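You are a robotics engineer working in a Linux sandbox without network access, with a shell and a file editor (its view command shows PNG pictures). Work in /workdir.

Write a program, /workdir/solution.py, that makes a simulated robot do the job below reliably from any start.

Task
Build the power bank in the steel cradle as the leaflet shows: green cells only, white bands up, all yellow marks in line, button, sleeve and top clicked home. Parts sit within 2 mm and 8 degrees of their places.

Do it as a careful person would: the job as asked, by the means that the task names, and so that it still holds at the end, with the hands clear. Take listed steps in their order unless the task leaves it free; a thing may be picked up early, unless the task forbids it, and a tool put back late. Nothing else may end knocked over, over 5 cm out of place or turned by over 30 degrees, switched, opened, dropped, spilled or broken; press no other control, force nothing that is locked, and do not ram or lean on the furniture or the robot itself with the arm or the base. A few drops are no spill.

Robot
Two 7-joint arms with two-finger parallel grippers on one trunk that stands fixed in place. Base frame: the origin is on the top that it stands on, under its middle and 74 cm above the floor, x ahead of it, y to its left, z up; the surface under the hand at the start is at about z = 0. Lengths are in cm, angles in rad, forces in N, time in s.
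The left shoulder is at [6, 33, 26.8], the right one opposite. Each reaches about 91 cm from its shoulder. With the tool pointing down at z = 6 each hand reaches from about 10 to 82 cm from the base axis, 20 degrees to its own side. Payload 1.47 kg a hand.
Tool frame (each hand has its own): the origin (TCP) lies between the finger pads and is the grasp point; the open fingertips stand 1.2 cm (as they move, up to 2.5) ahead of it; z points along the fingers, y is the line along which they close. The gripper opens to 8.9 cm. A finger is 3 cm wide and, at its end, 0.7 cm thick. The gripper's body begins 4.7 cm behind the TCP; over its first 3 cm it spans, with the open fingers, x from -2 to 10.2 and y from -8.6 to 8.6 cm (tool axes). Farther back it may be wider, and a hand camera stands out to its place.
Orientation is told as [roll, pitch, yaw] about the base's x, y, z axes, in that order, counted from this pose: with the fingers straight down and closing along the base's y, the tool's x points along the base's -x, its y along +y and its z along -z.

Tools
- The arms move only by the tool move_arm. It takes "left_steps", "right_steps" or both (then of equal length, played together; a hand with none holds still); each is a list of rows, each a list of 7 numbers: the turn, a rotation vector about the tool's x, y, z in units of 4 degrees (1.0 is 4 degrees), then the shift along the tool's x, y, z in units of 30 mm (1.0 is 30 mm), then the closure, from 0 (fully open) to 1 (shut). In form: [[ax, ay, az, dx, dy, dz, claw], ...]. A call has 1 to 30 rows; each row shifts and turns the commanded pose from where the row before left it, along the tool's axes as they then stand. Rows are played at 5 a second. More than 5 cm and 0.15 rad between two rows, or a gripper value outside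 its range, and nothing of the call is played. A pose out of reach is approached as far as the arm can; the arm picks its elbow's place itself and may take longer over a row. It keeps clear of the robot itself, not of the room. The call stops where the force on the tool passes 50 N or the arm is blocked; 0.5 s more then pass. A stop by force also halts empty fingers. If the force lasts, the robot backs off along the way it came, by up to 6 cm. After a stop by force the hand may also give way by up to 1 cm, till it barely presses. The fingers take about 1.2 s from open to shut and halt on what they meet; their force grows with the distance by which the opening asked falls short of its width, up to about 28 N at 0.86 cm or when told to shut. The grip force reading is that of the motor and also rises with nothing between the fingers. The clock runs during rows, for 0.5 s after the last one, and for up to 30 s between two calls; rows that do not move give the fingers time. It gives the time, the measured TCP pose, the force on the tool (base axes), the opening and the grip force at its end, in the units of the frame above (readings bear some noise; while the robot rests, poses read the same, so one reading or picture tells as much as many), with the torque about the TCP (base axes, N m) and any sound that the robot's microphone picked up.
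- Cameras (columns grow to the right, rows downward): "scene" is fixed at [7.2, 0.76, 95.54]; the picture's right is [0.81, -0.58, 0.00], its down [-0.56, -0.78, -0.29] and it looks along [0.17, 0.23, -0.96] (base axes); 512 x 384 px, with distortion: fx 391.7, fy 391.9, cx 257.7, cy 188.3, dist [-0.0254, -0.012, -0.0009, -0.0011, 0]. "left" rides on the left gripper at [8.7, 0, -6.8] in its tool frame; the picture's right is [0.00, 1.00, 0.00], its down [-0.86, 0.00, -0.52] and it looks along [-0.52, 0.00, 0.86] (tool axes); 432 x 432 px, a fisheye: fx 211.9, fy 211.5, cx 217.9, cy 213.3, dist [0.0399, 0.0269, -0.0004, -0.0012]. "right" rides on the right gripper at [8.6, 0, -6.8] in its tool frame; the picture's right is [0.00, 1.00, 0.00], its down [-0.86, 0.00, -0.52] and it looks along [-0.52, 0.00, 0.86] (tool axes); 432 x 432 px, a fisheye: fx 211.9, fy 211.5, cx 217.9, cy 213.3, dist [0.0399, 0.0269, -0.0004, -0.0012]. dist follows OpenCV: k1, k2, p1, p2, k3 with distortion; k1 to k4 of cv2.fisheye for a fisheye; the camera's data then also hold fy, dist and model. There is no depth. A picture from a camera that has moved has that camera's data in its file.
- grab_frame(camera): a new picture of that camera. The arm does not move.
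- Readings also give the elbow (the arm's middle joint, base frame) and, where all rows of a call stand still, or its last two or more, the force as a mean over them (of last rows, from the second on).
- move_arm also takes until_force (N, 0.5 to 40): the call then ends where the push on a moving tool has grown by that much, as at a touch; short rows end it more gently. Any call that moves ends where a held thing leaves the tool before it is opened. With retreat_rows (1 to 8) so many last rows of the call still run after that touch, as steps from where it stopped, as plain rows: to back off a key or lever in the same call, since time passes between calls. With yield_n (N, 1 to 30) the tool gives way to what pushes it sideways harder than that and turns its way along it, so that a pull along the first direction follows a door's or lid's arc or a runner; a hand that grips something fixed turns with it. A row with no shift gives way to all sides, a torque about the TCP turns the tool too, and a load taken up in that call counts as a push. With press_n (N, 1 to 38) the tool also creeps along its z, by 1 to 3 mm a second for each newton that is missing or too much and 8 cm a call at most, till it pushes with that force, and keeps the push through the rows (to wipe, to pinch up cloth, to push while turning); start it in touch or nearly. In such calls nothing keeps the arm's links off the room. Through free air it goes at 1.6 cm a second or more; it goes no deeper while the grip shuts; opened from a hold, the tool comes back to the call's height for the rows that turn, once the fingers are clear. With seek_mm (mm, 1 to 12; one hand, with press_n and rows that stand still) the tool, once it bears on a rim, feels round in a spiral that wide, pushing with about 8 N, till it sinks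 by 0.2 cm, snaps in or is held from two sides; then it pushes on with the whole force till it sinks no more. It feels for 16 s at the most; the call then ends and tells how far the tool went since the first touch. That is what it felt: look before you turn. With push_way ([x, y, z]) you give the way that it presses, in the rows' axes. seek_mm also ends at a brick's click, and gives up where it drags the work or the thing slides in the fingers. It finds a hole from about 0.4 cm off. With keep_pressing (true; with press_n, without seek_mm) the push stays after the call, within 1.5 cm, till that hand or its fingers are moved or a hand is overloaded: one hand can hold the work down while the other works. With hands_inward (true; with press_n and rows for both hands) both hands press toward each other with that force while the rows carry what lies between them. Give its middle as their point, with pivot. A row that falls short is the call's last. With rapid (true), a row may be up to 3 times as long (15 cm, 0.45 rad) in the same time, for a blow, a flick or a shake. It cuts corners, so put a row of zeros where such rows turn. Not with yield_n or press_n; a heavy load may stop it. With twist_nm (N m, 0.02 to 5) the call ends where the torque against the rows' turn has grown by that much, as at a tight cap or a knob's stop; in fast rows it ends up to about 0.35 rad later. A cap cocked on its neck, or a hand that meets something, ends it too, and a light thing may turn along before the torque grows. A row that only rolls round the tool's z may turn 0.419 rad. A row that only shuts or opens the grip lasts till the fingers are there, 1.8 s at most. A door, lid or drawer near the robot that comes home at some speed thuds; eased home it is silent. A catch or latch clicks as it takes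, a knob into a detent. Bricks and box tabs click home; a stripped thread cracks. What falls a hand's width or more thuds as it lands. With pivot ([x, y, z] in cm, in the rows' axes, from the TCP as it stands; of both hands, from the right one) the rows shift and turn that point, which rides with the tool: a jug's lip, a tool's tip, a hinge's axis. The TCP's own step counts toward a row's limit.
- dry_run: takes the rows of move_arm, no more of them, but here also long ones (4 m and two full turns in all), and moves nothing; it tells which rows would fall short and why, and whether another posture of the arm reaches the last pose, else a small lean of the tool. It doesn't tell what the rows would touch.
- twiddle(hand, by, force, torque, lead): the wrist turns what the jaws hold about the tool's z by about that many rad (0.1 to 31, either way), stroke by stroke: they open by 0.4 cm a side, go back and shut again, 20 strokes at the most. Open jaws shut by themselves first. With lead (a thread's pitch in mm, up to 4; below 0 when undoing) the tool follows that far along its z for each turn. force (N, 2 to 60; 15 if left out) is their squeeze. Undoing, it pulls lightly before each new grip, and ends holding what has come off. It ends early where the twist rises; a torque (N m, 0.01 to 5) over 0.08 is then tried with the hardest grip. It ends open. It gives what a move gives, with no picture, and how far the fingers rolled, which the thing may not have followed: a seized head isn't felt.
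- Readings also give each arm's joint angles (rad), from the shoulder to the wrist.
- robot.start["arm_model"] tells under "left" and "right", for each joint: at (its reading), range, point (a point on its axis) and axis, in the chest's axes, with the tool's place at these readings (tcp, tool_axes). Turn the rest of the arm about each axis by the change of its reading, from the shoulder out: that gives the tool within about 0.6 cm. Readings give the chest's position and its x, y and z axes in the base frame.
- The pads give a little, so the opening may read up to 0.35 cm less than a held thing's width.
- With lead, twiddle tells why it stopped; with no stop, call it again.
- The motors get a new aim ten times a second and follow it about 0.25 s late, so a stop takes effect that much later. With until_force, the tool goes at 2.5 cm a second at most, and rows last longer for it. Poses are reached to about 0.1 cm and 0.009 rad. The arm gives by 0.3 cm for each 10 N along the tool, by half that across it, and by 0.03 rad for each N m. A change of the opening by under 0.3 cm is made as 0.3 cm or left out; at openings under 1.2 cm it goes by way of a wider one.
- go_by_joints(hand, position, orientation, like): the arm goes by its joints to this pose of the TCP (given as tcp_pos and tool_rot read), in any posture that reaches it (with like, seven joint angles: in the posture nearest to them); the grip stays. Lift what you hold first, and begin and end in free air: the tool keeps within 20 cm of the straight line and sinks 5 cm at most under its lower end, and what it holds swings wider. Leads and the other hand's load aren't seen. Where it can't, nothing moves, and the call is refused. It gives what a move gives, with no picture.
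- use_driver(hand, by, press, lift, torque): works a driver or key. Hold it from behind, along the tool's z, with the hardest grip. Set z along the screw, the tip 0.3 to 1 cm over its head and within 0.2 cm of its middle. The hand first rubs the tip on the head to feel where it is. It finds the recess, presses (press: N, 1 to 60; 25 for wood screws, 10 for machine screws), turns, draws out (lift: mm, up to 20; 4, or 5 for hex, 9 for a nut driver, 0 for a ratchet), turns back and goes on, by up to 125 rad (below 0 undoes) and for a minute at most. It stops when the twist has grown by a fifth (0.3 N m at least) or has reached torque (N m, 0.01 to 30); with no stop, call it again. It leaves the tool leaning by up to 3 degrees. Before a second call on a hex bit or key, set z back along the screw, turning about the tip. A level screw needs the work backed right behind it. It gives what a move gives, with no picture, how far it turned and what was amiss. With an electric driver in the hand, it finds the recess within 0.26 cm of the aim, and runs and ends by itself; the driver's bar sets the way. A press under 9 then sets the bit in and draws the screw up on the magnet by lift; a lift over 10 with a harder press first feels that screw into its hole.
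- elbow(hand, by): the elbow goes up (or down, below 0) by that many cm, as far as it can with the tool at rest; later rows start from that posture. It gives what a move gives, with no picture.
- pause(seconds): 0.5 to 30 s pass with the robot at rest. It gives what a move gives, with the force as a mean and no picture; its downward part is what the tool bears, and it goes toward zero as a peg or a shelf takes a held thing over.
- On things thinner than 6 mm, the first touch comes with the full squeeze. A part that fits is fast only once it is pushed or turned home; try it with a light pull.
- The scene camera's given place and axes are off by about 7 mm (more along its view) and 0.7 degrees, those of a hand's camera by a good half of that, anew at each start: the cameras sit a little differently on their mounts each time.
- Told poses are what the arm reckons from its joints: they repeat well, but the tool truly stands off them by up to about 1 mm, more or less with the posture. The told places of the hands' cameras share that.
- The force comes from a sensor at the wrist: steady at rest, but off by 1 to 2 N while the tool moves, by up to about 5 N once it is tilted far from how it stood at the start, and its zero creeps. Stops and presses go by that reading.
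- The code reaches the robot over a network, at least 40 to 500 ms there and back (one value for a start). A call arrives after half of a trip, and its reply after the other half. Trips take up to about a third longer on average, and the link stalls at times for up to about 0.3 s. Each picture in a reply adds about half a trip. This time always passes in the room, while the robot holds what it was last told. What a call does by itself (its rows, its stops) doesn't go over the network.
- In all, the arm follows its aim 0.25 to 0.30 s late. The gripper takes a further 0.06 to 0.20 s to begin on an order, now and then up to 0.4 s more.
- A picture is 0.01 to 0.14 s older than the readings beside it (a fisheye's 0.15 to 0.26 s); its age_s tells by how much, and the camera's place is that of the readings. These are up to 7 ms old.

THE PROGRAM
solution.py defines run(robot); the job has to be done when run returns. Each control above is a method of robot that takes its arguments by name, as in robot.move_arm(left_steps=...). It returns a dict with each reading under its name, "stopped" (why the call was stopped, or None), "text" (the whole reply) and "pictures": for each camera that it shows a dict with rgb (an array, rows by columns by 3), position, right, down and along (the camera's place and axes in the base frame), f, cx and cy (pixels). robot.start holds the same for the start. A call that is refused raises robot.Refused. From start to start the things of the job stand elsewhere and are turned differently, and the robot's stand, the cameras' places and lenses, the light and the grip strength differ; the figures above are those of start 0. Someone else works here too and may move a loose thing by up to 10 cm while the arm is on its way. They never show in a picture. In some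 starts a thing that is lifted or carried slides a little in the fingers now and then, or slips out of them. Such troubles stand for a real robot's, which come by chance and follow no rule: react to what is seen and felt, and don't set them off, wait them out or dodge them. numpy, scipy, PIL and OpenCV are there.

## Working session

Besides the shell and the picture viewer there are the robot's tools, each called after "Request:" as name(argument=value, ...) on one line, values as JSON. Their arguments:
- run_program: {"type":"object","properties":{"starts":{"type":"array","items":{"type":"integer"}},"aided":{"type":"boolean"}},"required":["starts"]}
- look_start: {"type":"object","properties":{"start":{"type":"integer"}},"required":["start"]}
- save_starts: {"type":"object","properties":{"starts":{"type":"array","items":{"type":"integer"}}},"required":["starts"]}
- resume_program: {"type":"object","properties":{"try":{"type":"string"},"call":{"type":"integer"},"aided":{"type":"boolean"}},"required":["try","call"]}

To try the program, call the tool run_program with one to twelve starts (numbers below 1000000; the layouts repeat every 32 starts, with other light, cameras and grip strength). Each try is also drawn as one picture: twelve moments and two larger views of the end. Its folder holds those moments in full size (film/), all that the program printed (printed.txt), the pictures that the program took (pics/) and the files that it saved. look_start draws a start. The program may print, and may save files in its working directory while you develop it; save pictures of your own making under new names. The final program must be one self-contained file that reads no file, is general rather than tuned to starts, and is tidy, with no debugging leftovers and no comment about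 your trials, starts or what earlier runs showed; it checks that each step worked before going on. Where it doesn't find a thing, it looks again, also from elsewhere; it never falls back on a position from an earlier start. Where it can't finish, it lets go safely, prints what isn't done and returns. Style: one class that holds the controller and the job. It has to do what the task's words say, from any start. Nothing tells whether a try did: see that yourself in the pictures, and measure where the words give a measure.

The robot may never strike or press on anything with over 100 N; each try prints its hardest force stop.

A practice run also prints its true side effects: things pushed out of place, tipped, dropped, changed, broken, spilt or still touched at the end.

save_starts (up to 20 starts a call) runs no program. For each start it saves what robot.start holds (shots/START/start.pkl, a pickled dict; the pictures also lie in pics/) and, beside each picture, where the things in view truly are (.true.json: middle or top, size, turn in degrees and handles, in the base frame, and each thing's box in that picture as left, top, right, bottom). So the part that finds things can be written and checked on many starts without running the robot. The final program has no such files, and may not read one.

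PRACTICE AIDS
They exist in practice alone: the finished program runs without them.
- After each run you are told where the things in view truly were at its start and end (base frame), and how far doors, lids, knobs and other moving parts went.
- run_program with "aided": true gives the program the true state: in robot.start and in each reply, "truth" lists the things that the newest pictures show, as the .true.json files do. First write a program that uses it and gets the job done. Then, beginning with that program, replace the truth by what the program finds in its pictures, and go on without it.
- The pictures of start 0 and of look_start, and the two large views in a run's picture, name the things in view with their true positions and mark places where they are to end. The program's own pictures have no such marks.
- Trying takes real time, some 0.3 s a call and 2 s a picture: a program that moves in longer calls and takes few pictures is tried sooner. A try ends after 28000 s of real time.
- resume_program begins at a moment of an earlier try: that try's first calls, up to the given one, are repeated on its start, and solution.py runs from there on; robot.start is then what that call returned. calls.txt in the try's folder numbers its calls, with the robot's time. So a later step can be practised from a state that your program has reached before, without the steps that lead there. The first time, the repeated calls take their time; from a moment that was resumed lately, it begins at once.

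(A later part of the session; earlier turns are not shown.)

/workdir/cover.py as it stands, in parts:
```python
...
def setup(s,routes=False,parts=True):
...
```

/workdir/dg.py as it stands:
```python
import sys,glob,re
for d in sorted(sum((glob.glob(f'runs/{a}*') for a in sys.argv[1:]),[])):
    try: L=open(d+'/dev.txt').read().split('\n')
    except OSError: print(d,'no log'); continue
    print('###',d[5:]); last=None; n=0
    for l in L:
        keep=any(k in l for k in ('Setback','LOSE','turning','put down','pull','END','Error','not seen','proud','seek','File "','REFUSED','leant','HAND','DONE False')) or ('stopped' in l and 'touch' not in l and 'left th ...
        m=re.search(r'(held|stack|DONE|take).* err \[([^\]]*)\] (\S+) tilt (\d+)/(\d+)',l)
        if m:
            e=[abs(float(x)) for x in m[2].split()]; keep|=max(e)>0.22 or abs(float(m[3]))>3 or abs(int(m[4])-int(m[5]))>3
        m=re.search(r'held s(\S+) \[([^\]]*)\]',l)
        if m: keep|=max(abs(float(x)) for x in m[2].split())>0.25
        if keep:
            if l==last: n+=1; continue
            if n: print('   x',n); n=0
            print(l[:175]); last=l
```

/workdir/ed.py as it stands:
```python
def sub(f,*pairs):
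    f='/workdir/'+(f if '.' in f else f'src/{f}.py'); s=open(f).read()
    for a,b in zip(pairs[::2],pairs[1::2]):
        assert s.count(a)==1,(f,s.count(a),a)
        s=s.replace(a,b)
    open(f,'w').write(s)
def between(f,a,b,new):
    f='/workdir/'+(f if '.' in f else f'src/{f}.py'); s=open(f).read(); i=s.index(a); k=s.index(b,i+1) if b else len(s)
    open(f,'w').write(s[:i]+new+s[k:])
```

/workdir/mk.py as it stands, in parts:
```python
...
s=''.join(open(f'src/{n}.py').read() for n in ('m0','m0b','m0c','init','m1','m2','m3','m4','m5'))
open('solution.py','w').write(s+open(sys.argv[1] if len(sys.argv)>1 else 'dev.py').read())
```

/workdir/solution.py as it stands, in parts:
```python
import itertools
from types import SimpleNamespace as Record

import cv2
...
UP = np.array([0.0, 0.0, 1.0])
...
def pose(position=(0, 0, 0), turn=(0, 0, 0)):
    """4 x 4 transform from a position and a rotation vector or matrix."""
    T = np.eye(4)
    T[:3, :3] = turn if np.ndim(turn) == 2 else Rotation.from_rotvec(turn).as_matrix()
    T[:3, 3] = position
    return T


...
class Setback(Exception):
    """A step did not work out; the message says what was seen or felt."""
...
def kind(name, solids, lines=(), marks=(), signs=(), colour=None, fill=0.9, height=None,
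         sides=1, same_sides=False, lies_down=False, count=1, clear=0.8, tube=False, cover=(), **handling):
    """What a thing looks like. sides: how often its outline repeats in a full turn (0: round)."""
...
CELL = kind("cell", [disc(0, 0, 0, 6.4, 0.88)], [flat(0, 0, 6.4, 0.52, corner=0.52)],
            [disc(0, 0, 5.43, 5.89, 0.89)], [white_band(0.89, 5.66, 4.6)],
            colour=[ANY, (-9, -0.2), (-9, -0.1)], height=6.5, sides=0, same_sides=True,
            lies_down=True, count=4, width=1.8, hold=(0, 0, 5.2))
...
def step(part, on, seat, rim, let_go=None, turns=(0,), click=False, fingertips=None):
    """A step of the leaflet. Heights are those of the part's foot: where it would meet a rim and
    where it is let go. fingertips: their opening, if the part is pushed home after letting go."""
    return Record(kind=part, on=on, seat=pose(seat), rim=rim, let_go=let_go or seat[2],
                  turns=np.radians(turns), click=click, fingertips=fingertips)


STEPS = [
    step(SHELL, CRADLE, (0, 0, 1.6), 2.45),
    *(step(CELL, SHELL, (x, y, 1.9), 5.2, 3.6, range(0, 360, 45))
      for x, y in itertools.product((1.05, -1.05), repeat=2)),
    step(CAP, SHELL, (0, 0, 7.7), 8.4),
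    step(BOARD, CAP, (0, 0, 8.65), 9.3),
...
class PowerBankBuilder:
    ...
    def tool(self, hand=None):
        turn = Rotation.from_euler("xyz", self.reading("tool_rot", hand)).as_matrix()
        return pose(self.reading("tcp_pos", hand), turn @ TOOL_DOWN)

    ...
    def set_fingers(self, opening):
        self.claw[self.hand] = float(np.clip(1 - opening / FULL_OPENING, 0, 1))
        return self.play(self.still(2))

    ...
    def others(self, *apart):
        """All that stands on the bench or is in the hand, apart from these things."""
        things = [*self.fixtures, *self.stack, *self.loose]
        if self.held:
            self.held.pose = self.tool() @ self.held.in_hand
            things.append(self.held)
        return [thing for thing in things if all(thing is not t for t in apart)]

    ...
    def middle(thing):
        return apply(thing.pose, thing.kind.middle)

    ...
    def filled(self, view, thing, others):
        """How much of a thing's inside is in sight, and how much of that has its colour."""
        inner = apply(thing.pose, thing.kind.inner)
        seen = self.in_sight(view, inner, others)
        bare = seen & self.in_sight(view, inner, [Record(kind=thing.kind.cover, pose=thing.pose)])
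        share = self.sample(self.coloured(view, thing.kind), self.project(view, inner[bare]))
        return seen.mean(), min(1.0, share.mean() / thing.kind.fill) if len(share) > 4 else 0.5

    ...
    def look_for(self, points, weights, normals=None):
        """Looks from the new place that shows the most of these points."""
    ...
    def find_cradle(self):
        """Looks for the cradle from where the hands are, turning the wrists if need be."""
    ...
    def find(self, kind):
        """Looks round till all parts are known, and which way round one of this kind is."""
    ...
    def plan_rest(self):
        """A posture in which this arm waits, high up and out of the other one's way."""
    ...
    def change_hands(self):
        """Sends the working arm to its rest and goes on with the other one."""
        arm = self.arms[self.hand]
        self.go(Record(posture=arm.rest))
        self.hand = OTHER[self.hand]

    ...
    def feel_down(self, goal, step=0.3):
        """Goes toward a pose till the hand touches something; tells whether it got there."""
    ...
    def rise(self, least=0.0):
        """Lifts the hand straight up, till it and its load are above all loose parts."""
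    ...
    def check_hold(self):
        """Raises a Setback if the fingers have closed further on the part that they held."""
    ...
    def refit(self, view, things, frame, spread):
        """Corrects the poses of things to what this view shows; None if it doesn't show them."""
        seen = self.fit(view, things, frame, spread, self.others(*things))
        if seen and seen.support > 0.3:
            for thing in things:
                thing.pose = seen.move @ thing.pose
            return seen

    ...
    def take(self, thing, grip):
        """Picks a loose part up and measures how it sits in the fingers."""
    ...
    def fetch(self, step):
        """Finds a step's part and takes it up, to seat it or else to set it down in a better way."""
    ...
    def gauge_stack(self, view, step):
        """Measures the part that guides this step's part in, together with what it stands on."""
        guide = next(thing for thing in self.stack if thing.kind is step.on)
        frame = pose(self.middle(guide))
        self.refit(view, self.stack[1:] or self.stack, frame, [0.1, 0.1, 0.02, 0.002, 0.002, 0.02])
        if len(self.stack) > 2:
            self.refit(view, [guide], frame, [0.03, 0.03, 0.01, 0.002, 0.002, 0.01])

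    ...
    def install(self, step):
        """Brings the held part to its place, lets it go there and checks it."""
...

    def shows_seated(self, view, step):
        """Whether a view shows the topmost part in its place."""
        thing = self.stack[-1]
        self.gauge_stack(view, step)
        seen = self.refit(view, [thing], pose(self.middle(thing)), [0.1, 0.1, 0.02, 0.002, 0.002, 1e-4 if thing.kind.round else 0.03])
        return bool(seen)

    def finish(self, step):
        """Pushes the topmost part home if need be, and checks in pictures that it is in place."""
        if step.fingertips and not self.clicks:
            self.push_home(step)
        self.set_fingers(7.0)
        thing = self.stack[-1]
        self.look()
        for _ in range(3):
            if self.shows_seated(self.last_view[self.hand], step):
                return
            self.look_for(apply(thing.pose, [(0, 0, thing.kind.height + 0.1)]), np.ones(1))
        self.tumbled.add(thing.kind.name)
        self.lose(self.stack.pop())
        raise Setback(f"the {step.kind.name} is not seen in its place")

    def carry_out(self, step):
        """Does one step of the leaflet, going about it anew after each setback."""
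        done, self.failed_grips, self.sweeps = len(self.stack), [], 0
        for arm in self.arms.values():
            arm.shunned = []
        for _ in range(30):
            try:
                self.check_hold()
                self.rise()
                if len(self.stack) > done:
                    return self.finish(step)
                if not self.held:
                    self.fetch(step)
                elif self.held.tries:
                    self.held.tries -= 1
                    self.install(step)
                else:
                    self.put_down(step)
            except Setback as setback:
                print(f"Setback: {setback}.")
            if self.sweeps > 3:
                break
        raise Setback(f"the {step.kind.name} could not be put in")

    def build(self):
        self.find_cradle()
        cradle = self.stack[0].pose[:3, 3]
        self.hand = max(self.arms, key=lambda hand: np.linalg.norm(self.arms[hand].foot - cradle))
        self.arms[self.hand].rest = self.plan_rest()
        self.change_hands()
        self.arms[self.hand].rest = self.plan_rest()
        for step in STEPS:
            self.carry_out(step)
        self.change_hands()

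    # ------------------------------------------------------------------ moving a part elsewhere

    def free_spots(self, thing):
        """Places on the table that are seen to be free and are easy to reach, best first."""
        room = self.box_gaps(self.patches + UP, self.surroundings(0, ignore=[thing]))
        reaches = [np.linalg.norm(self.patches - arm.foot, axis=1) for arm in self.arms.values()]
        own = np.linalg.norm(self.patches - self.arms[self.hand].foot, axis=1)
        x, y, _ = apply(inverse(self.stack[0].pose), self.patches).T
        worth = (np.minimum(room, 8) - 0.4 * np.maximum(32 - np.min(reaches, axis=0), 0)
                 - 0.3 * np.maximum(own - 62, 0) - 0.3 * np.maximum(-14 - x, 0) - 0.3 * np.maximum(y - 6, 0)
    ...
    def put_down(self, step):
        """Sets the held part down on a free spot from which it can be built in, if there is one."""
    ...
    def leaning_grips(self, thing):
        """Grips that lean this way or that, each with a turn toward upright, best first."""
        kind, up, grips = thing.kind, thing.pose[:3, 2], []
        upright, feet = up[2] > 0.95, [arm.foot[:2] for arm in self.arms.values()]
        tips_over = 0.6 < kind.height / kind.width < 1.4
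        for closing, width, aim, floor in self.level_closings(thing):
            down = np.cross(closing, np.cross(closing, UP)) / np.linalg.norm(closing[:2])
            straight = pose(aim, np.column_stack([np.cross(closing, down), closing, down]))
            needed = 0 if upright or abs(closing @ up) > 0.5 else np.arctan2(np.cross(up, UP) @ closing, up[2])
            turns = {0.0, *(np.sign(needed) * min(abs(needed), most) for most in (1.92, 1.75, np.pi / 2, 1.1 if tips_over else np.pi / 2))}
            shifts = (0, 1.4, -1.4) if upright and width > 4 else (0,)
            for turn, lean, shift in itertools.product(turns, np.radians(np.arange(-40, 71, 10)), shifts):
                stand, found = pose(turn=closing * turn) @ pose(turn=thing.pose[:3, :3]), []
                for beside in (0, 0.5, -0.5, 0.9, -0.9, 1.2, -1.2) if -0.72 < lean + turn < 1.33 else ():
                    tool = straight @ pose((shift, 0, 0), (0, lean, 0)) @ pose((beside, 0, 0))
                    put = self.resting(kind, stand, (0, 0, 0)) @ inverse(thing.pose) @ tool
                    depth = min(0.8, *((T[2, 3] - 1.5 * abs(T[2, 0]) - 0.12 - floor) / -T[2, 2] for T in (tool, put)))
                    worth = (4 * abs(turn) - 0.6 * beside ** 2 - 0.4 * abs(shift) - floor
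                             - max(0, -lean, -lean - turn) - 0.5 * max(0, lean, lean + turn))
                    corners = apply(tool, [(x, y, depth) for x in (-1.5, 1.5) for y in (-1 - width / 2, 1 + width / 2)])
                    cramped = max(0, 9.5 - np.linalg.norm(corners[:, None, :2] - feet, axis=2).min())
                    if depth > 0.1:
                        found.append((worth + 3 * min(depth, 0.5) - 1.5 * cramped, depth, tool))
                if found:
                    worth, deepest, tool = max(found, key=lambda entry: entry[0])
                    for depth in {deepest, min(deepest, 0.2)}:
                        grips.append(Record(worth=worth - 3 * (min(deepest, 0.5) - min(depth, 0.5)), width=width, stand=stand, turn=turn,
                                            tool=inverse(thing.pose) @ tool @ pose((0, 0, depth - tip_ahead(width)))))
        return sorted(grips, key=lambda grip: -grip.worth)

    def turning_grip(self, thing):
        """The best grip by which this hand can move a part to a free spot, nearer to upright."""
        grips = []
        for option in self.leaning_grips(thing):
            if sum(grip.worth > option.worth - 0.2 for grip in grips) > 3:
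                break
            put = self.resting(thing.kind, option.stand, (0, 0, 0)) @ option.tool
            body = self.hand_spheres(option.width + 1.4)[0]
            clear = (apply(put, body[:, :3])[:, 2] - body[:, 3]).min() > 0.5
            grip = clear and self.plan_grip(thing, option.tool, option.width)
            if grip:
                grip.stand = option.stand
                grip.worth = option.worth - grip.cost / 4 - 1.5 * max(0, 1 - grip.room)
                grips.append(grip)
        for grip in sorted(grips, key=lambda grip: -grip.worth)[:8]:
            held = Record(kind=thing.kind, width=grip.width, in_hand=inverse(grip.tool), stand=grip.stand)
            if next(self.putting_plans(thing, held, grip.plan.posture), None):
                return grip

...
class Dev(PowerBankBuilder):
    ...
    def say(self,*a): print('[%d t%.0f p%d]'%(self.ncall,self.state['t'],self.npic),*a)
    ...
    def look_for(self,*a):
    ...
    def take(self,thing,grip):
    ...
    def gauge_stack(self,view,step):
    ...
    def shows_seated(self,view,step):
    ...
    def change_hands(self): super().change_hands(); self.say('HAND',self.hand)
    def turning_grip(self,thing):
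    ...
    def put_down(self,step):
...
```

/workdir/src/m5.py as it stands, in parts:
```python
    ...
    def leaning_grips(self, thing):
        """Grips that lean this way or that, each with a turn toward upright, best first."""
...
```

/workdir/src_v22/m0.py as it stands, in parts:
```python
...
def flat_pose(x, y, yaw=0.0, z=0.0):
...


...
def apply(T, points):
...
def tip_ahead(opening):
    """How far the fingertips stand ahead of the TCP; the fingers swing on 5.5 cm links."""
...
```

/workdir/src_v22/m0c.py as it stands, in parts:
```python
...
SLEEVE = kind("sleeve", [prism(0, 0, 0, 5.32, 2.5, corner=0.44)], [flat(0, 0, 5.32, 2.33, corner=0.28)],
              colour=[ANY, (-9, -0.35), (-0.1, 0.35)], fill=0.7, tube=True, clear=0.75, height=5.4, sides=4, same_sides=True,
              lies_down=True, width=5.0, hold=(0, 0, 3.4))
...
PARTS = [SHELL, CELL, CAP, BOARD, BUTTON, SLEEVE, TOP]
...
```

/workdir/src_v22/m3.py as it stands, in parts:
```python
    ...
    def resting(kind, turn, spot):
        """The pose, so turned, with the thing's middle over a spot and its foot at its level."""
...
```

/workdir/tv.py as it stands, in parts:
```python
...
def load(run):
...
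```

```bash
cd /workdir && cat runs/022*/dev.txt runs/019*/dev.txt | grep "DONE" | python3 -c "
import sys,re,numpy as np,collections
D=collections.defaultdict(list)
for l in sys.stdin:
    m=re.search(r'DONE (\w+) (\w+) err \[([^\]]*)\] (\S+) tilt \S+ sup (\S+) \[([^\]]*)\] fill (\S+) (\S+)',l)
    if m: D[m[2]].append([m[1]=='True',*map(float,m[3].split()),float(m[5]),*map(float,m[6].split()),float(m[7]),float(m[8])])
    else: print(l[:150].strip())
np.set_printoptions(precision=2,suppress=True,linewidth=200)
for k,v in D.items(): v=np.array(v); print(k,len(v),'\n min',v.min(0),'\n max',v.max(0))
" | tail -32; grep -h "Setback" runs/022*/dev.txt runs/019*/dev.txt | sed 's/the [a-z]* \(slip\|slid\|is not\|did\|has\|cannot\)/the X \1/' | sort | uniq -c | sort -rn
```

```text
shell 12 
 min [ 1.   -0.06 -0.12 -0.02  0.5  -0.04 -0.02 -0.19 -0.02 -0.05  0.    0.75  0.98] 
 max [1.   0.08 0.12 0.01 0.72 0.02 0.05 0.03 0.02 0.03 0.   0.75 1.  ]
cell 45 
 min [ 1.   -0.15 -0.11 -0.06  0.49 -0.02 -0.01 -0.12 -0.02 -0.02  0.    0.36  0.59] 
 max [ 1.    0.1   0.11 -0.04  0.93  0.01  0.01  0.09  0.02  0.02  0.    0.5   0.97]
cap 9 
 min [ 1.   -0.13 -0.08  0.    0.75 -0.01 -0.03 -0.01 -0.01 -0.01  0.    0.25  1.  ] 
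 max [1.   0.09 0.03 0.02 0.94 0.01 0.02 0.04 0.01 0.02 0.   0.38 1.  ]
board 8 
 min [ 1.   -0.1  -0.02 -0.1   0.68 -0.   -0.01  0.    0.   -0.01  0.    1.    1.  ] 
 max [ 1.    0.09  0.05 -0.09  0.82  0.03 -0.    0.06  0.02  0.02  0.    1.    1.  ]
button 6 
 min [ 1.   -0.02 -0.01 -0.06  0.85 -0.    0.   -0.02 -0.01 -0.01 -0.    1.    0.97] 
 max [ 1.    0.15  0.09 -0.04  0.96 -0.    0.    0.02  0.   -0.   -0.    1.    1.  ]
sleeve 6 
 min [ 1.   -0.14 -0.03 -0.02  0.68 -0.01 -0.04 -0.11 -0.01 -0.02 -0.    0.52  1.  ] 
 max [ 1.    0.08  0.04  0.01  0.7  -0.    0.01  0.04  0.02  0.   -0.    0.53  1.  ]
top 6 
 min [ 1.   -0.08 -0.03 -0.07  0.63 -0.    0.   -0.06 -0.01  0.    0.    0.5   1.  ] 
 max [ 1.    0.13  0.07 -0.04  0.79  0.02  0.02  0.02  0.02  0.01  0.    0.58  1.  ]
     51 Setback: there is no free route for the arm.
     26 Setback: neither hand can get at the button.
     14 Setback: the hand fell short of the cell.
     12 Setback: the fingers met something beside the board.
      9 Setback: the X slipped out of the fingers.
      6 Setback: the hand fell short of the cap.
      4 Setback: the hand fell short of the button.
      3     raise Setback(f"the {step.kind.name} could not be put in")
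      2 Setback: the X is not where it was.
      1 Setback: the fingers met something beside the top.
      1 <run_path>.Setback: the cell could not be put in
      1 <run_path>.Setback: the cap could not be put in
      1 <run_path>.Setback: the button could not be put in
```

```bash
cd /workdir && cat mk.py && python3 - <<'E'
from ed import *
between('m4','    def shows_seated(','    def finish(','''    def shows_seated(self, view, step):
        """Whether a view shows the topmost part in its place."""
        thing = self.stack[-1]
        self.gauge_stack(view, step)
        spread = [0.1, 0.1, 0.02, 0.002, 0.002, 1e-4 if thing.kind.round else 0.03]
        seen = self.refit(view, [thing], pose(self.middle(thing)), spread)
        return bool(seen) and self.filled(view, thing, self.others(thing))[1] > 0.4

''')
between('m4','    def carry_out(',None,'''    def carry_out(self, step):
        """Does one step of the leaflet, going about it anew after each setback."""
        done, self.failed_grips, self.sweeps = len(self.stack), [], 0
        for arm in self.arms.values():
            arm.shunned = []
        for _ in range(40):
            try:
                self.check_hold()
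                self.rise()
                if len(self.stack) > done:
                    return self.finish(step)
                if not self.held:
                    self.fetch(step)
                elif self.held.tries:
                    self.held.tries -= 1
                    self.install(step)
                else:
                    self.put_down(step)
            except (Setback, self.robot.Refused) as setback:
                print(f"Setback: {setback}.")
            if self.sweeps > 3:
                break
        raise Setback(f"the {step.kind.name} could not be put in")

    def get_ready(self):
        """Finds the cradle and sends the arm that is farther from it to its rest."""
        self.find_cradle()
        cradle = self.stack[0].pose[:3, 3]
        self.hand = max(self.arms, key=lambda hand: np.linalg.norm(self.arms[hand].foot - cradle))
        self.arms[self.hand].rest = self.plan_rest()
        self.change_hands()
        self.arms[self.hand].rest = self.plan_rest()

    def withdraw(self, step):
        """Sets down whatever is still held and takes the hand away from the bench."""
        with suppress(Setback):
            if self.held:
                self.put_down(step)
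        with suppress(Setback):
            if self.held:
                self.feel_down(pose(-self.tool()[2, 3] * UP) @ self.tool())
                self.set_fingers(self.held.width + 1.4)
                self.held = None
        self.rise()
        with suppress(Setback):
            if self.arms[self.hand].rest is not None:
                self.change_hands()

    def build(self):
        """Does the whole job, or as much of it as it can, and tells what is left."""
        left = list(STEPS)
        try:
            self.get_ready()
            while left:
                self.carry_out(left[0])
                left.pop(0)
            print("The power bank is built.")
        except (Setback, self.robot.Refused) as setback:
            print(f"Gave up: {setback}. Not done: {', '.join(step.kind.name for step in left)}.")
        finally:
            self.withdraw(left[0] if left else None)
''')
sub('m0','import itertools\n','import itertools\nfrom contextlib import suppress\n')
sub('m5','''    # ------------------------------------------------------------------ moving a part elsewhere
''','''    # ------------------------------------------------------------------ moving a part elsewhere
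''')
E
cat > t_flip.py <<'E'
class Flip(Dev):
    force_turn=0
    def sabotage(self,step,turns):
        for turn in turns:
            for attempt in range(4):
                try:
                    self.check_hold(); self.rise()
                    if not self.held:
                        thing=self.find(step.kind); self.force_turn=turn
                        try: g=self.turning_grip(thing)
                        finally: self.force_turn=0
                        if not g or not g.turn: self.say('SAB none',step.kind.name); break
                        for _ in range(4-self.views_taken[self.hand]):
                            self.look_for(np.array([self.middle(t)+t.kind.height*UP for t in self.loose]),np.ones(len(self.loose)))
                        self.failed_grips.append(g.goal); self.take(thing,g)
                    self.prospect=lambda *a:1
                    try: self.put_down(step)
                    finally: del self.prospect
                    self.tumbled.add(step.kind.name); self.say('SAB done',step.kind.name,turn); break
                except Setback as e: self.say('SAB setback',e)
    def carry_out(self,step):
        v=int(self.robot.start['pictures']['scene']['rgb'].sum())%2 if VARIANT is None else VARIANT
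        T=[dict(shell=[1.571],cap=[1.92],button=[1.571],top=[1.92]),dict(board=[1.92],button=[1.571,1.571],sleeve=[1.571],shell=[1.571,1.571])][v]
        if step.kind is not CELL or 1: self.sabotage(step,T.get(step.kind.name,[]))
        super().carry_out(step)
Dev=Flip; VARIANT=None
E
cat > mkflip.py <<'E'
import os,sys
os.system('python3 mk.py'); s=open('solution.py').read()
a="            shifts = (0, 1.4, -1.4) if upright"
assert s.count(a)==1
s=s.replace(a,"            if getattr(self,'force_turn',0): turns={self.force_turn} if abs(closing@up)<0.5 else set()\n"+a)
s=s.replace("                grip.stand = option.stand\n","                grip.stand = option.stand; grip.turn=option.turn\n")
open('solution.py','w').write(s+'\n'+open('t_flip.py').read())
E
sed -i 's/for l in L:/for l in L:/; s/(.Setback.,.LOSE.,/("SAB","Gave up","Setback","LOSE",/' dg.py; python3 mkflip.py; python3 - <<'E'
import pickle
for s in (1,3,4,7,9,10,11): print(s,int(pickle.load(open(f'/workdir/shots/{s}/start.pkl','rb'))['pictures']['scene']['rgb'].sum())%2)
E
```

```text
import sys
s=''.join(open(f'src/{n}.py').read() for n in ('m0','m0b','m0c','init','m1','m2','m3','m4','m5'))
open('solution.py','w').write(s+open(sys.argv[1] if len(sys.argv)>1 else 'dev.py').read())
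1 0
3 0
4 0
7 0
9 1
10 0
11 1
```

Request:
run_program(starts=[1,9,4], aided=true)

```text
start 1: the program ran to its end; ended at 1499 s after 699 calls; force stops 0; side effects: none; picture: runs/023_start1/film.png
truly, at the start (base frame, cm): black cell shell middle [41.9, 46.0, 1.8], turned 92.0 degrees; green cell middle [49.8, 26.6, 3.3], turned 129.0 degrees; green cell middle [54.4, 44.5, 3.3], turned 40.0 degrees; green cell middle [48.1, 40.2, 3.3], turned 129.0 degrees; green cell middle [58.0, 21.0, 3.3], turned -137.0 degrees; white contact cap middle [68.9, 27.9, 0.8], turned -46.0 degrees; blue charge board middle [39.1, 32.9, 0.8], turned -72.0 degrees; orange button middle [49.3, 44.6, 0.6], turned -9.0 degrees; teal sleeve middle [56.7, 51.6, 2.7], turned 134.0 degrees; black top cap middle [71.0, 42.9, 0.6], turned 111.0 degrees; wiring chart middle [38.9, -27.6, 14.0], turned -135.0 degrees; phone tester middle [18.1, -25.9, 4.7], turned -135.0 degrees; bench supply middle [27.6, -16.3, 4.0], turned -135.0 degrees; bench meter middle [37.2, -6.8, 4.0], turned -135.0 degrees; steel cradle middle [56.3, 31.4, 1.2], turned -135.0 degrees; wooden cell stand middle [41.1, 21.1, 1.1], turned -135.0 degrees
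truly, at the end (base frame, cm): black cell shell middle [56.3, 31.4, 3.4], turned -135.0 degrees; green cell middle [54.9, 31.4, 5.2], turned 126.0 degrees; green cell middle [56.4, 29.9, 5.2], turned -115.0 degrees; white contact cap middle [56.4, 31.4, 8.5], turned -134.0 degrees; blue charge board middle [56.5, 31.4, 9.5], turned -133.0 degrees; orange button middle [55.9, 32.0, 9.8], turned -23.0 degrees; teal sleeve middle [53.7, 52.2, 2.5], turned -59.0 degrees; black top cap middle [71.0, 42.9, 0.6], turned 111.0 degrees; wiring chart middle [38.9, -27.6, 14.0], turned -135.0 degrees; bench supply middle [27.6, -16.3, 4.0], turned -135.0 degrees
stack 9 setbacks 40

start 9: the program ran to its end; ended at 1228 s after 615 calls; force stops 0; side effects: none; picture: runs/023_start9/film.png
truly, at the start (base frame, cm): black cell shell middle [40.9, 51.1, 1.8], turned 90.0 degrees; green cell middle [50.3, 23.0, 3.3], turned -94.0 degrees; green cell middle [24.9, 38.0, 3.3], turned -24.0 degrees; green cell middle [66.2, 25.0, 3.3], turned -139.0 degrees; green cell middle [55.4, 44.5, 3.3], turned -37.0 degrees; white contact cap middle [64.7, 37.6, 0.8], turned -179.0 degrees; blue charge board middle [61.1, 22.9, 0.8], turned 132.0 degrees; orange button middle [28.5, 32.3, 0.6], turned -129.0 degrees; teal sleeve middle [45.2, 35.4, 2.7], turned 9.0 degrees; black top cap middle [55.5, 56.9, 0.6], turned 170.0 degrees; wiring chart middle [38.9, -27.6, 14.0], turned -135.0 degrees; bench supply middle [27.6, -16.3, 4.0], turned -135.0 degrees; phone tester middle [18.1, -25.9, 4.7], turned -135.0 degrees; bench meter middle [37.2, -6.8, 4.0], turned -135.0 degrees; red test plug middle [17.5, -9.6, 0.6], turned -135.0 degrees; blue test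 plug middle [20.9, -6.2, 0.6], turned -135.0 degrees
truly, at the end (base frame, cm): black cell shell middle [56.3, 31.4, 3.4], turned -135.0 degrees; white contact cap middle [56.3, 31.4, 8.5], turned -135.0 degrees; blue charge board middle [56.3, 31.3, 9.4], turned -135.0 degrees; orange button middle [55.7, 31.9, 9.8], turned -21.0 degrees; teal sleeve middle [56.3, 31.4, 6.9], turned 135.0 degrees; black top cap middle [56.3, 31.4, 9.7], turned -134.0 degrees; wiring chart middle [38.9, -27.6, 14.0], turned -135.0 degrees; bench supply middle [27.6, -16.3, 4.0], turned -135.0 degrees
stack 11 setbacks 17

start 4: the program ran to its end; ended at 1008 s after 487 calls; force stops 0; side effects: none; picture: runs/023_start4/film.png
truly, at the start (base frame, cm): black cell shell middle [41.5, 49.1, 1.8], turned 36.0 degrees; green cell middle [53.7, 15.7, 3.3], turned -119.0 degrees; green cell middle [63.2, 43.3, 3.3], turned -50.0 degrees; green cell middle [50.7, 37.2, 3.3], turned 166.0 degrees; green cell middle [49.9, 21.4, 3.3], turned -127.0 degrees; white contact cap middle [30.9, 32.8, 0.8], turned -61.0 degrees; blue charge board middle [47.1, 43.1, 0.8], turned 144.0 degrees; orange button middle [48.5, 26.3, 0.6], turned -62.0 degrees; teal sleeve middle [72.8, 41.3, 2.7], turned 145.0 degrees; black top cap middle [66.8, 34.2, 0.6], turned 118.0 degrees; wiring chart middle [38.9, -27.6, 14.0], turned -135.0 degrees; phone tester middle [18.1, -25.9, 4.7], turned -135.0 degrees; bench supply middle [27.6, -16.3, 4.0], turned -135.0 degrees; steel cradle middle [56.3, 31.4, 1.2], turned -135.0 degrees; bench meter middle [37.2, -6.8, 4.0], turned -135.0 degrees; wooden cell stand middle [41.1, 21.1, 1.1], turned -135.0 degrees
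truly, at the end (base frame, cm): black cell shell middle [56.2, 31.4, 3.4], turned -135.0 degrees; blue charge board middle [56.3, 31.3, 9.4], turned -135.0 degrees; orange button middle [55.7, 31.9, 9.8], turned -48.0 degrees; teal sleeve middle [56.2, 31.4, 6.9], turned -135.0 degrees; black top cap middle [56.2, 31.4, 9.7], turned -135.0 degrees; wiring chart middle [38.9, -27.6, 14.0], turned -135.0 degrees; bench supply middle [27.6, -16.3, 4.0], turned -135.0 degrees
stack 11 setbacks 1
```

```bash
cd /workdir; cp solution.py runs/023_sol.py; python3 dg.py 023_start1 023_start4 | cut -c1-170 | awk '!(/held s/)' | head -90
```

```text
### 023_start1
[3 t10 p0] HAND left
[10 t29 p2]   turning left shell err [ 0.04  0.03 -0.  ] 0.9 tilt 0/0 lean -30 -> 60 w 5.0 worth 6.6 room 4.0 q5 0.5 cpu 14.2
[37 t98 p7] LOSE shell [ -1.17 -23.14   2.64] 0 shell err [-0.99 -2.59  0.84] 78.5 tilt 90/0
[39 t99 p8]   put down [ -1.57 -24.72  11.06] [(array([ -1.21, -23.23,   2.5 ]), 90)]
[39 t99 p8] SAB done shell 1.571
[49 t124 p11] LOSE shell [ -1.84 -22.98   2.47] 1 shell err [-0.62  0.25 -0.03] 54.2 tilt 90/90
[149 t347 p39]   turning left shell err [ 0.02  0.18 -0.03] 133.7 tilt 90/90 lean -30 -> 60 w 5.0 worth 6.5 room 4.0 q5 0.7 cpu 5.9
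[149 t347 p39] == take left shell err [ 0.02  0.18 -0.03] 133.7 tilt 90/90 [ -1.25 -23.04   2.47] cost 1.0 room 4.0 tries 0
[154 t362 p40] SAB setback the shell is not where it was
[157 t369 p41] LOSE shell [ -1.12 -22.06   2.47] 1 shell err [ 0.15  1.16 -0.03] -24.2 tilt 90/90
[170 t403 p45] LOSE cell [6.07 8.65 3.25] 8 cell err [-0.04  0.19 -0.05] 0.0 tilt 0/0
[177 t423 p47] LOSE shell [ -1.1  -22.38   2.47] 1 shell err [ 0.09  0.88 -0.03] -92.6 tilt 90/90
[197 t471 p53] LOSE shell [ -1.18 -23.04   2.47] 4 shell err [-0.02  0.22 -0.03] 134.4 tilt 90/90
[257 t608 p71]   turning left shell err [-0.02  0.14 -0.03] -25.1 tilt 90/90 lean -40 -> 50 w 5.0 worth 5.0 room 4.0 q5 0.8 cpu 6.8
[257 t608 p71] == take left shell err [-0.02  0.14 -0.03] -25.1 tilt 90/90 [ -1.27 -23.1    2.47] cost 6.4 room 4.0 tries 0
[282 t669 p75] LOSE shell [ -1.27 -23.21   1.68] 0 shell err [-0.07  0.02 -0.82] -165.9 tilt 0/90
[284 t670 p76]   put down [ -1.53 -24.35  11.2 ] [(array([ -1.26, -23.33,   1.8 ]), 0)]
[284 t670 p76] SAB done shell 1.571
[435 t958 p110] LOSE cell [ -7.94 -10.55  12.01] 0 cell err [-0.03  0.21  8.7 ] 0.0 tilt 0/0
Setback: the cell slipped out of the fingers.
[442 t972 p112]   turning left cell err [-0.15  0.65 -0.03] 0.0 tilt 90/90 lean -0 -> -0 w 6.5 worth 1.4 room 4.0 q5 -0.1 cpu 1.6
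[442 t972 p112]   turning NONE right cell err [-0.15  0.65 -0.03] 0.0 tilt 90/90 [ -7.4  -13.99   0.88] cpu 0.4
[442 t972 p112] == take left cell err [-0.15  0.65 -0.03] 0.0 tilt 90/90 [ -7.4  -13.99   0.88] cost 0.5 room 4.0 tries 0
[464 t1018 p116] LOSE cell [ -7.17 -23.     0.88] 0 cell err [ 0.16 -9.   -0.03] 0.0 tilt 90/90
[466 t1019 p117]   put down [ -7.13 -22.97  10.54] [(array([-1.14,  0.86,  5.21]), 0), (array([ -7.16, -23.06,   0.91]), 90), (array([ 1.13, -1.11,  5.21]), 0), (array([0
[473 t1034 p119]   turning left cell err [-0.02  0.22 -0.03] 0.0 tilt 90/90 lean -20 -> 70 w 1.8 worth 6.1 room 4.0 q5 0.6 cpu 2.2
[504 t1103 p123] LOSE cell [ -7.31 -25.99   3.34] 0 cell err [-0.02 -2.88  2.42] 0.0 tilt 0/90
[506 t1104 p124]   put down [ -5.57 -24.67  10.97] [(array([-1.13,  0.86,  5.21]), 0), (array([ -7.43, -26.22,   3.32]), 0), (array([ 1.13, -1.12,  5.21]), 0), (array([0.
[541 t1169 p132] == take left cap err [-0.01  0.31 -0.  ] -0.3 tilt 0/0 [-6.47 11.54  0.46] cost 1.2 room 3.8 tries 2
[574 t1223 p139]   turning NONE left board err [-0.05  0.11 -0.05] -0.2 tilt 0/0 [ 11.03 -13.25   0.76] cpu 0.0
[574 t1223 p139] SAB none board
[608 t1273 p146]   turning NONE left button err [-0.    0.21 -0.05] 0.0 tilt 0/0 [ -4.41 -14.21   0.56] cpu 0.1
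[608 t1273 p146] SAB none button
[608 t1273 p146]   turning NONE left button err [-0.    0.21 -0.05] 0.0 tilt 0/0 [ -4.41 -14.21   0.56] cpu 0.1
[608 t1273 p146] SAB none button
[642 t1331 p153]   turning left sleeve err [-0.04  0.13 -0.  ] 0.1 tilt 0/0 lean -30 -> 60 w 5.0 worth 6.5 room 4.0 q5 0.6 cpu 28.8
[668 t1409 p157] LOSE sleeve [-12.93 -16.8    2.52] 0 sleeve err [ 1.63 -2.62 -0.2 ] 0.0 tilt 90/0
[670 t1410 p158]   put down [-12.97 -19.31  11.13] [(array([-12.93, -16.8 ,   2.52]), 90)]
[670 t1410 p158] SAB done sleeve 1.571
[677 t1424 p160]   turning left sleeve err [ 0.05  0.21 -0.02] -19.2 tilt 90/90 lean -20 -> 70 w 5.0 worth 6.5 room 4.0 q5 -0.4 cpu 1.4
[677 t1424 p160] == take left sleeve err [ 0.05  0.21 -0.02] -19.2 tilt 90/90 [-12.84 -16.6    2.5 ] cost 1.3 room 4.0 tries 0
Setback: there is no free spot for the sleeve.
   x 38
Gave up: the sleeve could not be put in. Not done: sleeve, top.
[699 t1499 p164] HAND right
[699 t1499 p164] END 9 cpu 976 MB 856 mount [-0.24  0.34  0.96]
### 023_start4
[2 t9 p0] HAND left
[12 t37 p3]   turning left shell err [-0.1   0.05 -0.  ] 0.0 tilt 0/0 lean -30 -> 60 w 5.0 worth 6.5 room 4.0 q5 0.7 cpu 17.5
[36 t104 p7] LOSE shell [ -0.62 -25.87   2.61] 0 shell err [ 1.44 -2.99  0.81] -28.9 tilt 90/0
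[38 t106 p8]   put down [  0.4  -24.73  11.02] [(array([ -0.51, -25.86,   2.5 ]), 90)]
[38 t106 p8] SAB done shell 1.571
[57 t146 p13]   turning left shell err [-0.11  0.02 -0.03] -0.3 tilt 90/90 lean -30 -> 60 w 5.0 worth 6.5 room 4.0 q5 -0.7 cpu 9.9
[81 t208 p17] LOSE shell [  2.46 -25.92   1.72] 0 shell err [ 2.98 -0.13 -0.78] 0.9 tilt 0/90
[83 t209 p18]   put down [  1.6  -26.98  11.05] [(array([  2.42, -25.94,   1.8 ]), 0)]
[144 t332 p32] LOSE cell [11.58  2.48  3.25] 8 cell err [-0.04 -0.03 -0.05] 0.0 tilt 0/0
[261 t574 p59]   turning NONE left cap err [-0.07 -0.01 -0.  ] -0.3 tilt 0/0 [ 16.93 -19.     0.45] cpu 26.8
[261 t574 p59] SAB none cap
[327 t712 p73]   turning NONE left button err [-0.1  -0.01 -0.05] 0.0 tilt 0/0 [ 9.08 -1.91  0.55] cpu 0.1
[327 t712 p73] SAB none button
[369 t788 p82] LOSE sleeve [-18.69   4.62   2.69] 8 sleeve err [ 5.18 -4.4   0.  ] 0.4 tilt 0/0
Setback: the sleeve is not where it was.
[373 t796 p83]   turning left sleeve err [-0.15  0.02  0.01] 0.3 tilt 0/0 lean 40 -> 40 w 5.0 worth 0.9 room 3.4 q5 -1.0 cpu 2.5
[395 t845 p87] LOSE sleeve [-12.51  -7.84   2.69] 0 sleeve err [ 11.39 -16.83   0.  ] -30.5 tilt 0/0
[397 t846 p88]   put down [-12.14  -7.04  11.25] [(array([-12.53,  -7.78,   2.69]), 0)]
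[443 t932 p96]   turning NONE left top err [-0.1   0.02 -0.05] 0.2 tilt 0/0 [-9.42  5.46  0.54] cpu 0.1
[443 t932 p96] SAB none top
[487 t1007 p103] HAND right
[487 t1007 p103] END 11 cpu 338 MB 856 mount [ 0.27  0.02 -0.64]
```

```bash
cd /workdir && python3 dg.py 023_start9 | cut -c1-170 | awk '!(/held s/)' | head -70
```

```text
### 023_start9
[7 t20 p1] HAND left
[17 t50 p4]   turning NONE left shell err [-0.05  0.02 -0.  ] 0.2 tilt 0/0 [ -2.96 -24.9    1.8 ] cpu 24.6
[17 t50 p4] SAB none shell
[17 t50 p4]   turning NONE left shell err [-0.05  0.02 -0.  ] 0.2 tilt 0/0 [ -2.96 -24.9    1.8 ] cpu 23.4
[17 t50 p4] SAB none shell
[216 t470 p46]   turning NONE left board err [-0.05  0.03 -0.05] -0.6 tilt 0/0 [2.57 9.4  0.74] cpu 0.0
[216 t470 p46] SAB none board
[248 t519 p53]   turning NONE left button err [-0.    0.03 -0.05] 0.0 tilt 0/0 [ 19.05 -20.29   0.54] cpu 0.1
[248 t519 p53] SAB none button
[248 t519 p53]   turning NONE left button err [-0.    0.03 -0.05] 0.0 tilt 0/0 [ 19.05 -20.29   0.54] cpu 0.1
[248 t519 p53] SAB none button
[285 t584 p60]   turning left sleeve err [ 0.03  0.06 -0.  ] 0.0 tilt 0/0 lean -30 -> 60 w 5.0 worth 6.6 room 4.0 q5 0.7 cpu 11.7
[309 t646 p64] LOSE sleeve [  2.31 -12.79   2.52] 0 sleeve err [-2.73 -2.05 -0.17] -0.0 tilt 90/0
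[311 t647 p65]   put down [  0.92 -14.85  11.  ] [(array([  2.34, -12.87,   2.49]), 90)]
[311 t647 p65] SAB done sleeve 1.571
[318 t663 p67]   turning left sleeve err [0.01 0.18 0.01] -0.0 tilt 90/90 lean -20 -> 70 w 5.0 worth 6.7 room 4.0 q5 -0.5 cpu 1.8
[342 t714 p71] LOSE sleeve [  5.32 -15.79   2.83] 0 sleeve err [ 2.91 -3.01  0.34] -0.2 tilt 0/90
[344 t716 p72]   put down [  4.45 -16.98  10.87] [(array([  5.31, -15.82,   2.69]), 180)]
[351 t731 p74] == take left sleeve err [-0.05  0.14  0.01] -0.9 tilt 0/180 [  5.26 -15.69   2.7 ] cost 0.5 room 4.0 tries 2
Setback: the sleeve has not clicked home.
   x 16
[573 t1158 p81]   DONE True sleeve err [-0.01  0.06  0.02] -0.1 tilt 0/180 sup 0.63 [-0.02 -0.02  0.02 -0.01  0.01  0.  ] fill 0.58 0.45
[593 t1189 p86]   stack [ 0.   -0.12] moved [ 0.06 -0.05] sleeve err [0.05 0.01 0.02] 0.4 tilt 0/180
[597 t1194 p87]   stack [ 0.   -0.04] moved [-0.    0.08] sleeve err [0.05 0.09 0.02] 0.7 tilt 0/180
[613 t1222 p88]   stack [-0.01 -0.1 ] moved [-0.01 -0.07] sleeve err [-0.03 -0.05  0.02] 0.5 tilt 0/180
[615 t1228 p88] HAND right
[615 t1228 p88] END 11 cpu 301 MB 858 mount [ 0.22 -0.16  0.95]
```

```bash
cd /workdir && python3 mk.py && grep -n "" runs/023_start9/dev.txt | awk -F: '/take left sleeve/{c++} c>=2' | cut -c1-200 | grep -v "held s\|stack \[" | sed -n '1,22p'; echo ...; grep -B8 "DONE True sleeve" runs/023_start9/dev.txt | cut -c1-200;  cat > tmp_k.py <<'E'
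from cover import *
j=setup(1,parts=False); spot=apply(j.stack[0].pose,(-8,-18,0))
for k in PARTS:
  for nm,R in (('lying',(np.pi/2,0,0)),('flipped',(np.pi,0,0))):
    if nm=='lying' and not k.lies_down or nm=='flipped' and k is SLEEVE: continue
    t=Record(kind=k,pose=j.resting(k,flat_pose(0,0,0.4)@pose(turn=R),spot),sightings=[]); j.loose=[t]
    t0=time.time(); o=j.leaning_grips(t); g=j.turning_grip(t)
    def d(g):
        T=t.pose@g.tool; P=j.resting(k,g.stand,(0,0,0))@g.tool; tip=apply(g.tool,(0,0,tip_ahead(g.width)))
        return 'lean %.0f->%.0f up %.2f w%.1f tip %s worth %.1f'%(np.degrees(np.arcsin(T[2,0])),np.degrees(np.arcsin(P[2,0])),g.stand[2,2],g.width,tip,g.worth)
    print(k.name,nm,len(o),'first',o and d(o[0]),'| chosen',g and d(g),'%.0fs'%(time.time()-t0))
E
python3 tmp_k.py
```

```text
105:[318 t663 p67] == take left sleeve err [0.01 0.18 0.01] -0.0 tilt 90/90 [  2.36 -12.68   2.5 ] cost 0.6 room 4.0 tries 0
107:[333 t691 p71]   route 4 zmax 15 lean 70 cpu 0.2
108:[338 t708 p71]     move_arm  tcp [  4.41 -16.92   3.36] foot 0.15 F [-1.3 -0.7 -0.2] op 5.0 ['stopped in row 10 (left hand): touch']
109:[339 t709 p71]     move_arm  tcp [  4.44 -16.93   3.35] foot 0.14 F [-1.1 -0.8  0.1] op 5.0 ['stopped in row 3 (left hand): touch']
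110:[342 t714 p71] LOSE sleeve [  5.32 -15.79   2.83] 0 sleeve err [ 2.91 -3.01  0.34] -0.2 tilt 0/90
111:[344 t716 p72]   put down [  4.45 -16.98  10.87] [(array([  5.31, -15.82,   2.69]), 180)]
112:[348 t724 p73] look_for 44 True [  7.99 -21.37  15.  ] lack ['sleeve'] n 2 cpu 3.2
113:[351 t731 p74] look_for 24 True [ -6.08 -15.66  15.01] lack [] n 2 cpu 2.3
114:[351 t731 p74] == take left sleeve err [-0.05  0.14  0.01] -0.9 tilt 0/180 [  5.26 -15.69   2.7 ] cost 0.5 room 4.0 tries 2
120:[377 t776 p80]     move_arm  tcp [-0.14  0.06  9.9 ] foot 4.31 F [-1.3  0.1  0.5] op 5.0 ['stopped in row 28 (left hand): touch']
121:[378 t778 p80]     move_arm  tcp [-0.12  0.08  9.92] foot 4.33 F [-1.2  0.3  0.4] op 5.0 ['stopped in row 3 (left hand): touch']
122:[383 t786 p80]     move_arm  tcp [-0.    0.12 12.02]  F [-1.   0.1  1. ] op 4.2 ['stopped in row 14 (left hand): touch']
123:[384 t788 p80]     move_arm  tcp [ 0.02  0.1  12.02]  F [-1.1  0.   1.2] op 4.2 ['stopped in row 4 (left hand): touch']
124:[385 t790 p80]     move_arm {'press_n': 9} tcp [-0.02  0.15 11.97]  F [-1.   0.   7.7] op 4.24 []
125:[386 t793 p80]     move_arm {'press_n': 15} tcp [-0.03  0.2  11.94]  F [-2.2 -0.8 15.1] op 4.32 []
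126:[387 t795 p80]     move_arm {'press_n': 21} tcp [-0.02  0.2  11.92]  F [-1.   0.  20.2] op 4.32 []
127:[388 t797 p80]     move_arm {'press_n': 27} tcp [-0.03  0.27 11.88]  F [-1.7 -0.2 26.2] op 4.4 []
128:[389 t799 p80]     move_arm {'press_n': 34} tcp [-0.06  0.33 11.81]  F [-1.7 -0.6 34.9] op 4.52 []
129:[390 t801 p80]     move_arm {'press_n': 1.5} tcp [ 0.22 -0.12 12.09]  F [-0.7  0.3  0.9] op 4.12 ['stopped in row 5 (left hand): the held thing left the tool']
130:Setback: the sleeve has not clicked home.
131:[394 t808 p80]     move_arm  tcp [-0.03  0.16 12.06]  F [-1.1 -0.1  0.8] op 4.08 ['stopped in row 13 (left hand): touch']
132:[395 t809 p80]     move_arm  tcp [-0.02  0.1  12.05]  F [-1.1  0.   0.9] op 4.08 ['stopped in row 4 (left hand): touch']
...
[565 t1145 p80]     move_arm {'press_n': 15} tcp [ 0.    0.35 11.03]  F [-0.8 -1.3 15.5] op 4.32 []
[566 t1148 p80]     move_arm {'press_n': 21} tcp [-0.07  0.42 10.86]  F [ 0.4 -1.3 19.9] op 4.44 []
[567 t1150 p80]     move_arm {'press_n': 27} tcp [-0.03  0.47 10.69]  F [ 1.6 -2.3 26.3] op 4.52 []
[568 t1153 p80]     move_arm {'press_n': 34} tcp [-0.05  0.5  10.5 ]  F [ 4.7 -4.2 32.3] op 4.72 []
[569 t1154 p80]     move_arm {'press_n': 1.5} tcp [ 0.01  0.42 10.77]  F [ 0.2 -1.   1.1] op 4.2 ['heard: pop', 'stopped in row 3 (left hand): the held thing left the tool']
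[570 t1155 p80]     move_arm  tcp [ 0.02  0.45 14.67]  F [-0.2 -0.4 -1. ] op 4.16 ['heard: snap']
Setback: the sleeve has not clicked home.
[573 t1158 p81]   stack [-0.03 -0.05] moved [-0.04 -0.13] cap err [-0.05  0.01  0.04] -0.0 tilt 0/0
[573 t1158 p81]   DONE True sleeve err [-0.01  0.06  0.02] -0.1 tilt 0/180 sup 0.63 [-0.02 -0.02  0.02 -0.01  0.01  0.  ] fill 0.58 0.45Traceback (most recent call last):
  File "/workdir/tmp_k.py", line 5, in <module>
    if nm=='lying' and not k.lies_down or nm=='flipped' and k is SLEEVE: continue
                           ^^^^^^^^^^^
AttributeError: 'types.SimpleNamespace' object has no attribute 'lies_down'
```

```bash
cd /workdir && sed -i 's/not k.lies_down/len(k.rests)<2/' tmp_k.py && python3 tmp_k.py
```

```text
shell lying 130 first lean 70->-20 up 1.00 w5.0 tip [ 0.   -0.27  1.05] worth 6.8 | chosen lean -30->60 up 1.00 w5.0 tip [-0.   -0.66  1.42] worth 6.3 11s
shell flipped 188 first lean -40->70 up 0.34 w5.0 tip [ 0.   -0.51  2.41] worth 7.9 | chosen lean -30->70 up 0.18 w5.0 tip [-0.   -0.4   2.49] worth 7.0 2s
cell lying 108 first lean -20->70 up 1.00 w1.8 tip [ 0.   -0.25  2.63] worth 6.5 | chosen lean -20->70 up 1.00 w1.8 tip [ 0.   -0.25  2.63] worth 6.1 1s
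cell flipped 864 first lean -40->70 up 0.34 w1.8 tip [ 0.   -0.51  3.86] worth 7.9 | chosen None 73s
cap flipped 72 first lean 70->-40 up 0.34 w4.5 tip [ 0.   -0.54 -0.63] worth 5.9 | chosen lean 60->-40 up 0.18 w4.5 tip [-0.   -0.72 -0.52] worth 4.8 3s
board flipped 120 first lean 70->-30 up 0.18 w3.8 tip [ 0.   -0.98 -0.17] worth 6.5 | chosen lean 60->-40 up 0.18 w3.8 tip [-0.   -0.64  0.08] worth 5.4 3s
button lying 104 first lean 70->7 up 0.89 w1.2 tip [ 0.    0.94 -0.38] worth 4.4 | chosen lean 0->63 up 0.89 w1.2 tip [ 0.   -0.47  1.75] worth 4.0 2s
button flipped 480 first lean 0->63 up -0.45 w1.2 tip [0.  1.2 0.9] worth 4.0 | chosen lean 0->63 up -0.45 w1.2 tip [1.16 0.31 0.9 ] worth 3.7 4s
sleeve lying 130 first lean 70->-20 up 1.00 w5.0 tip [ 0.   -0.27  1.95] worth 6.8 | chosen lean -20->70 up 1.00 w5.0 tip [-0.   -0.75  2.43] worth 6.4 1s
top flipped 132 first lean 70->-40 up 0.34 w5.0 tip [ 0.   -0.76 -0.45] worth 6.6 | chosen lean 60->-40 up 0.18 w5.0 tip [-0.   -0.86 -0.34] worth 5.3 12s
```

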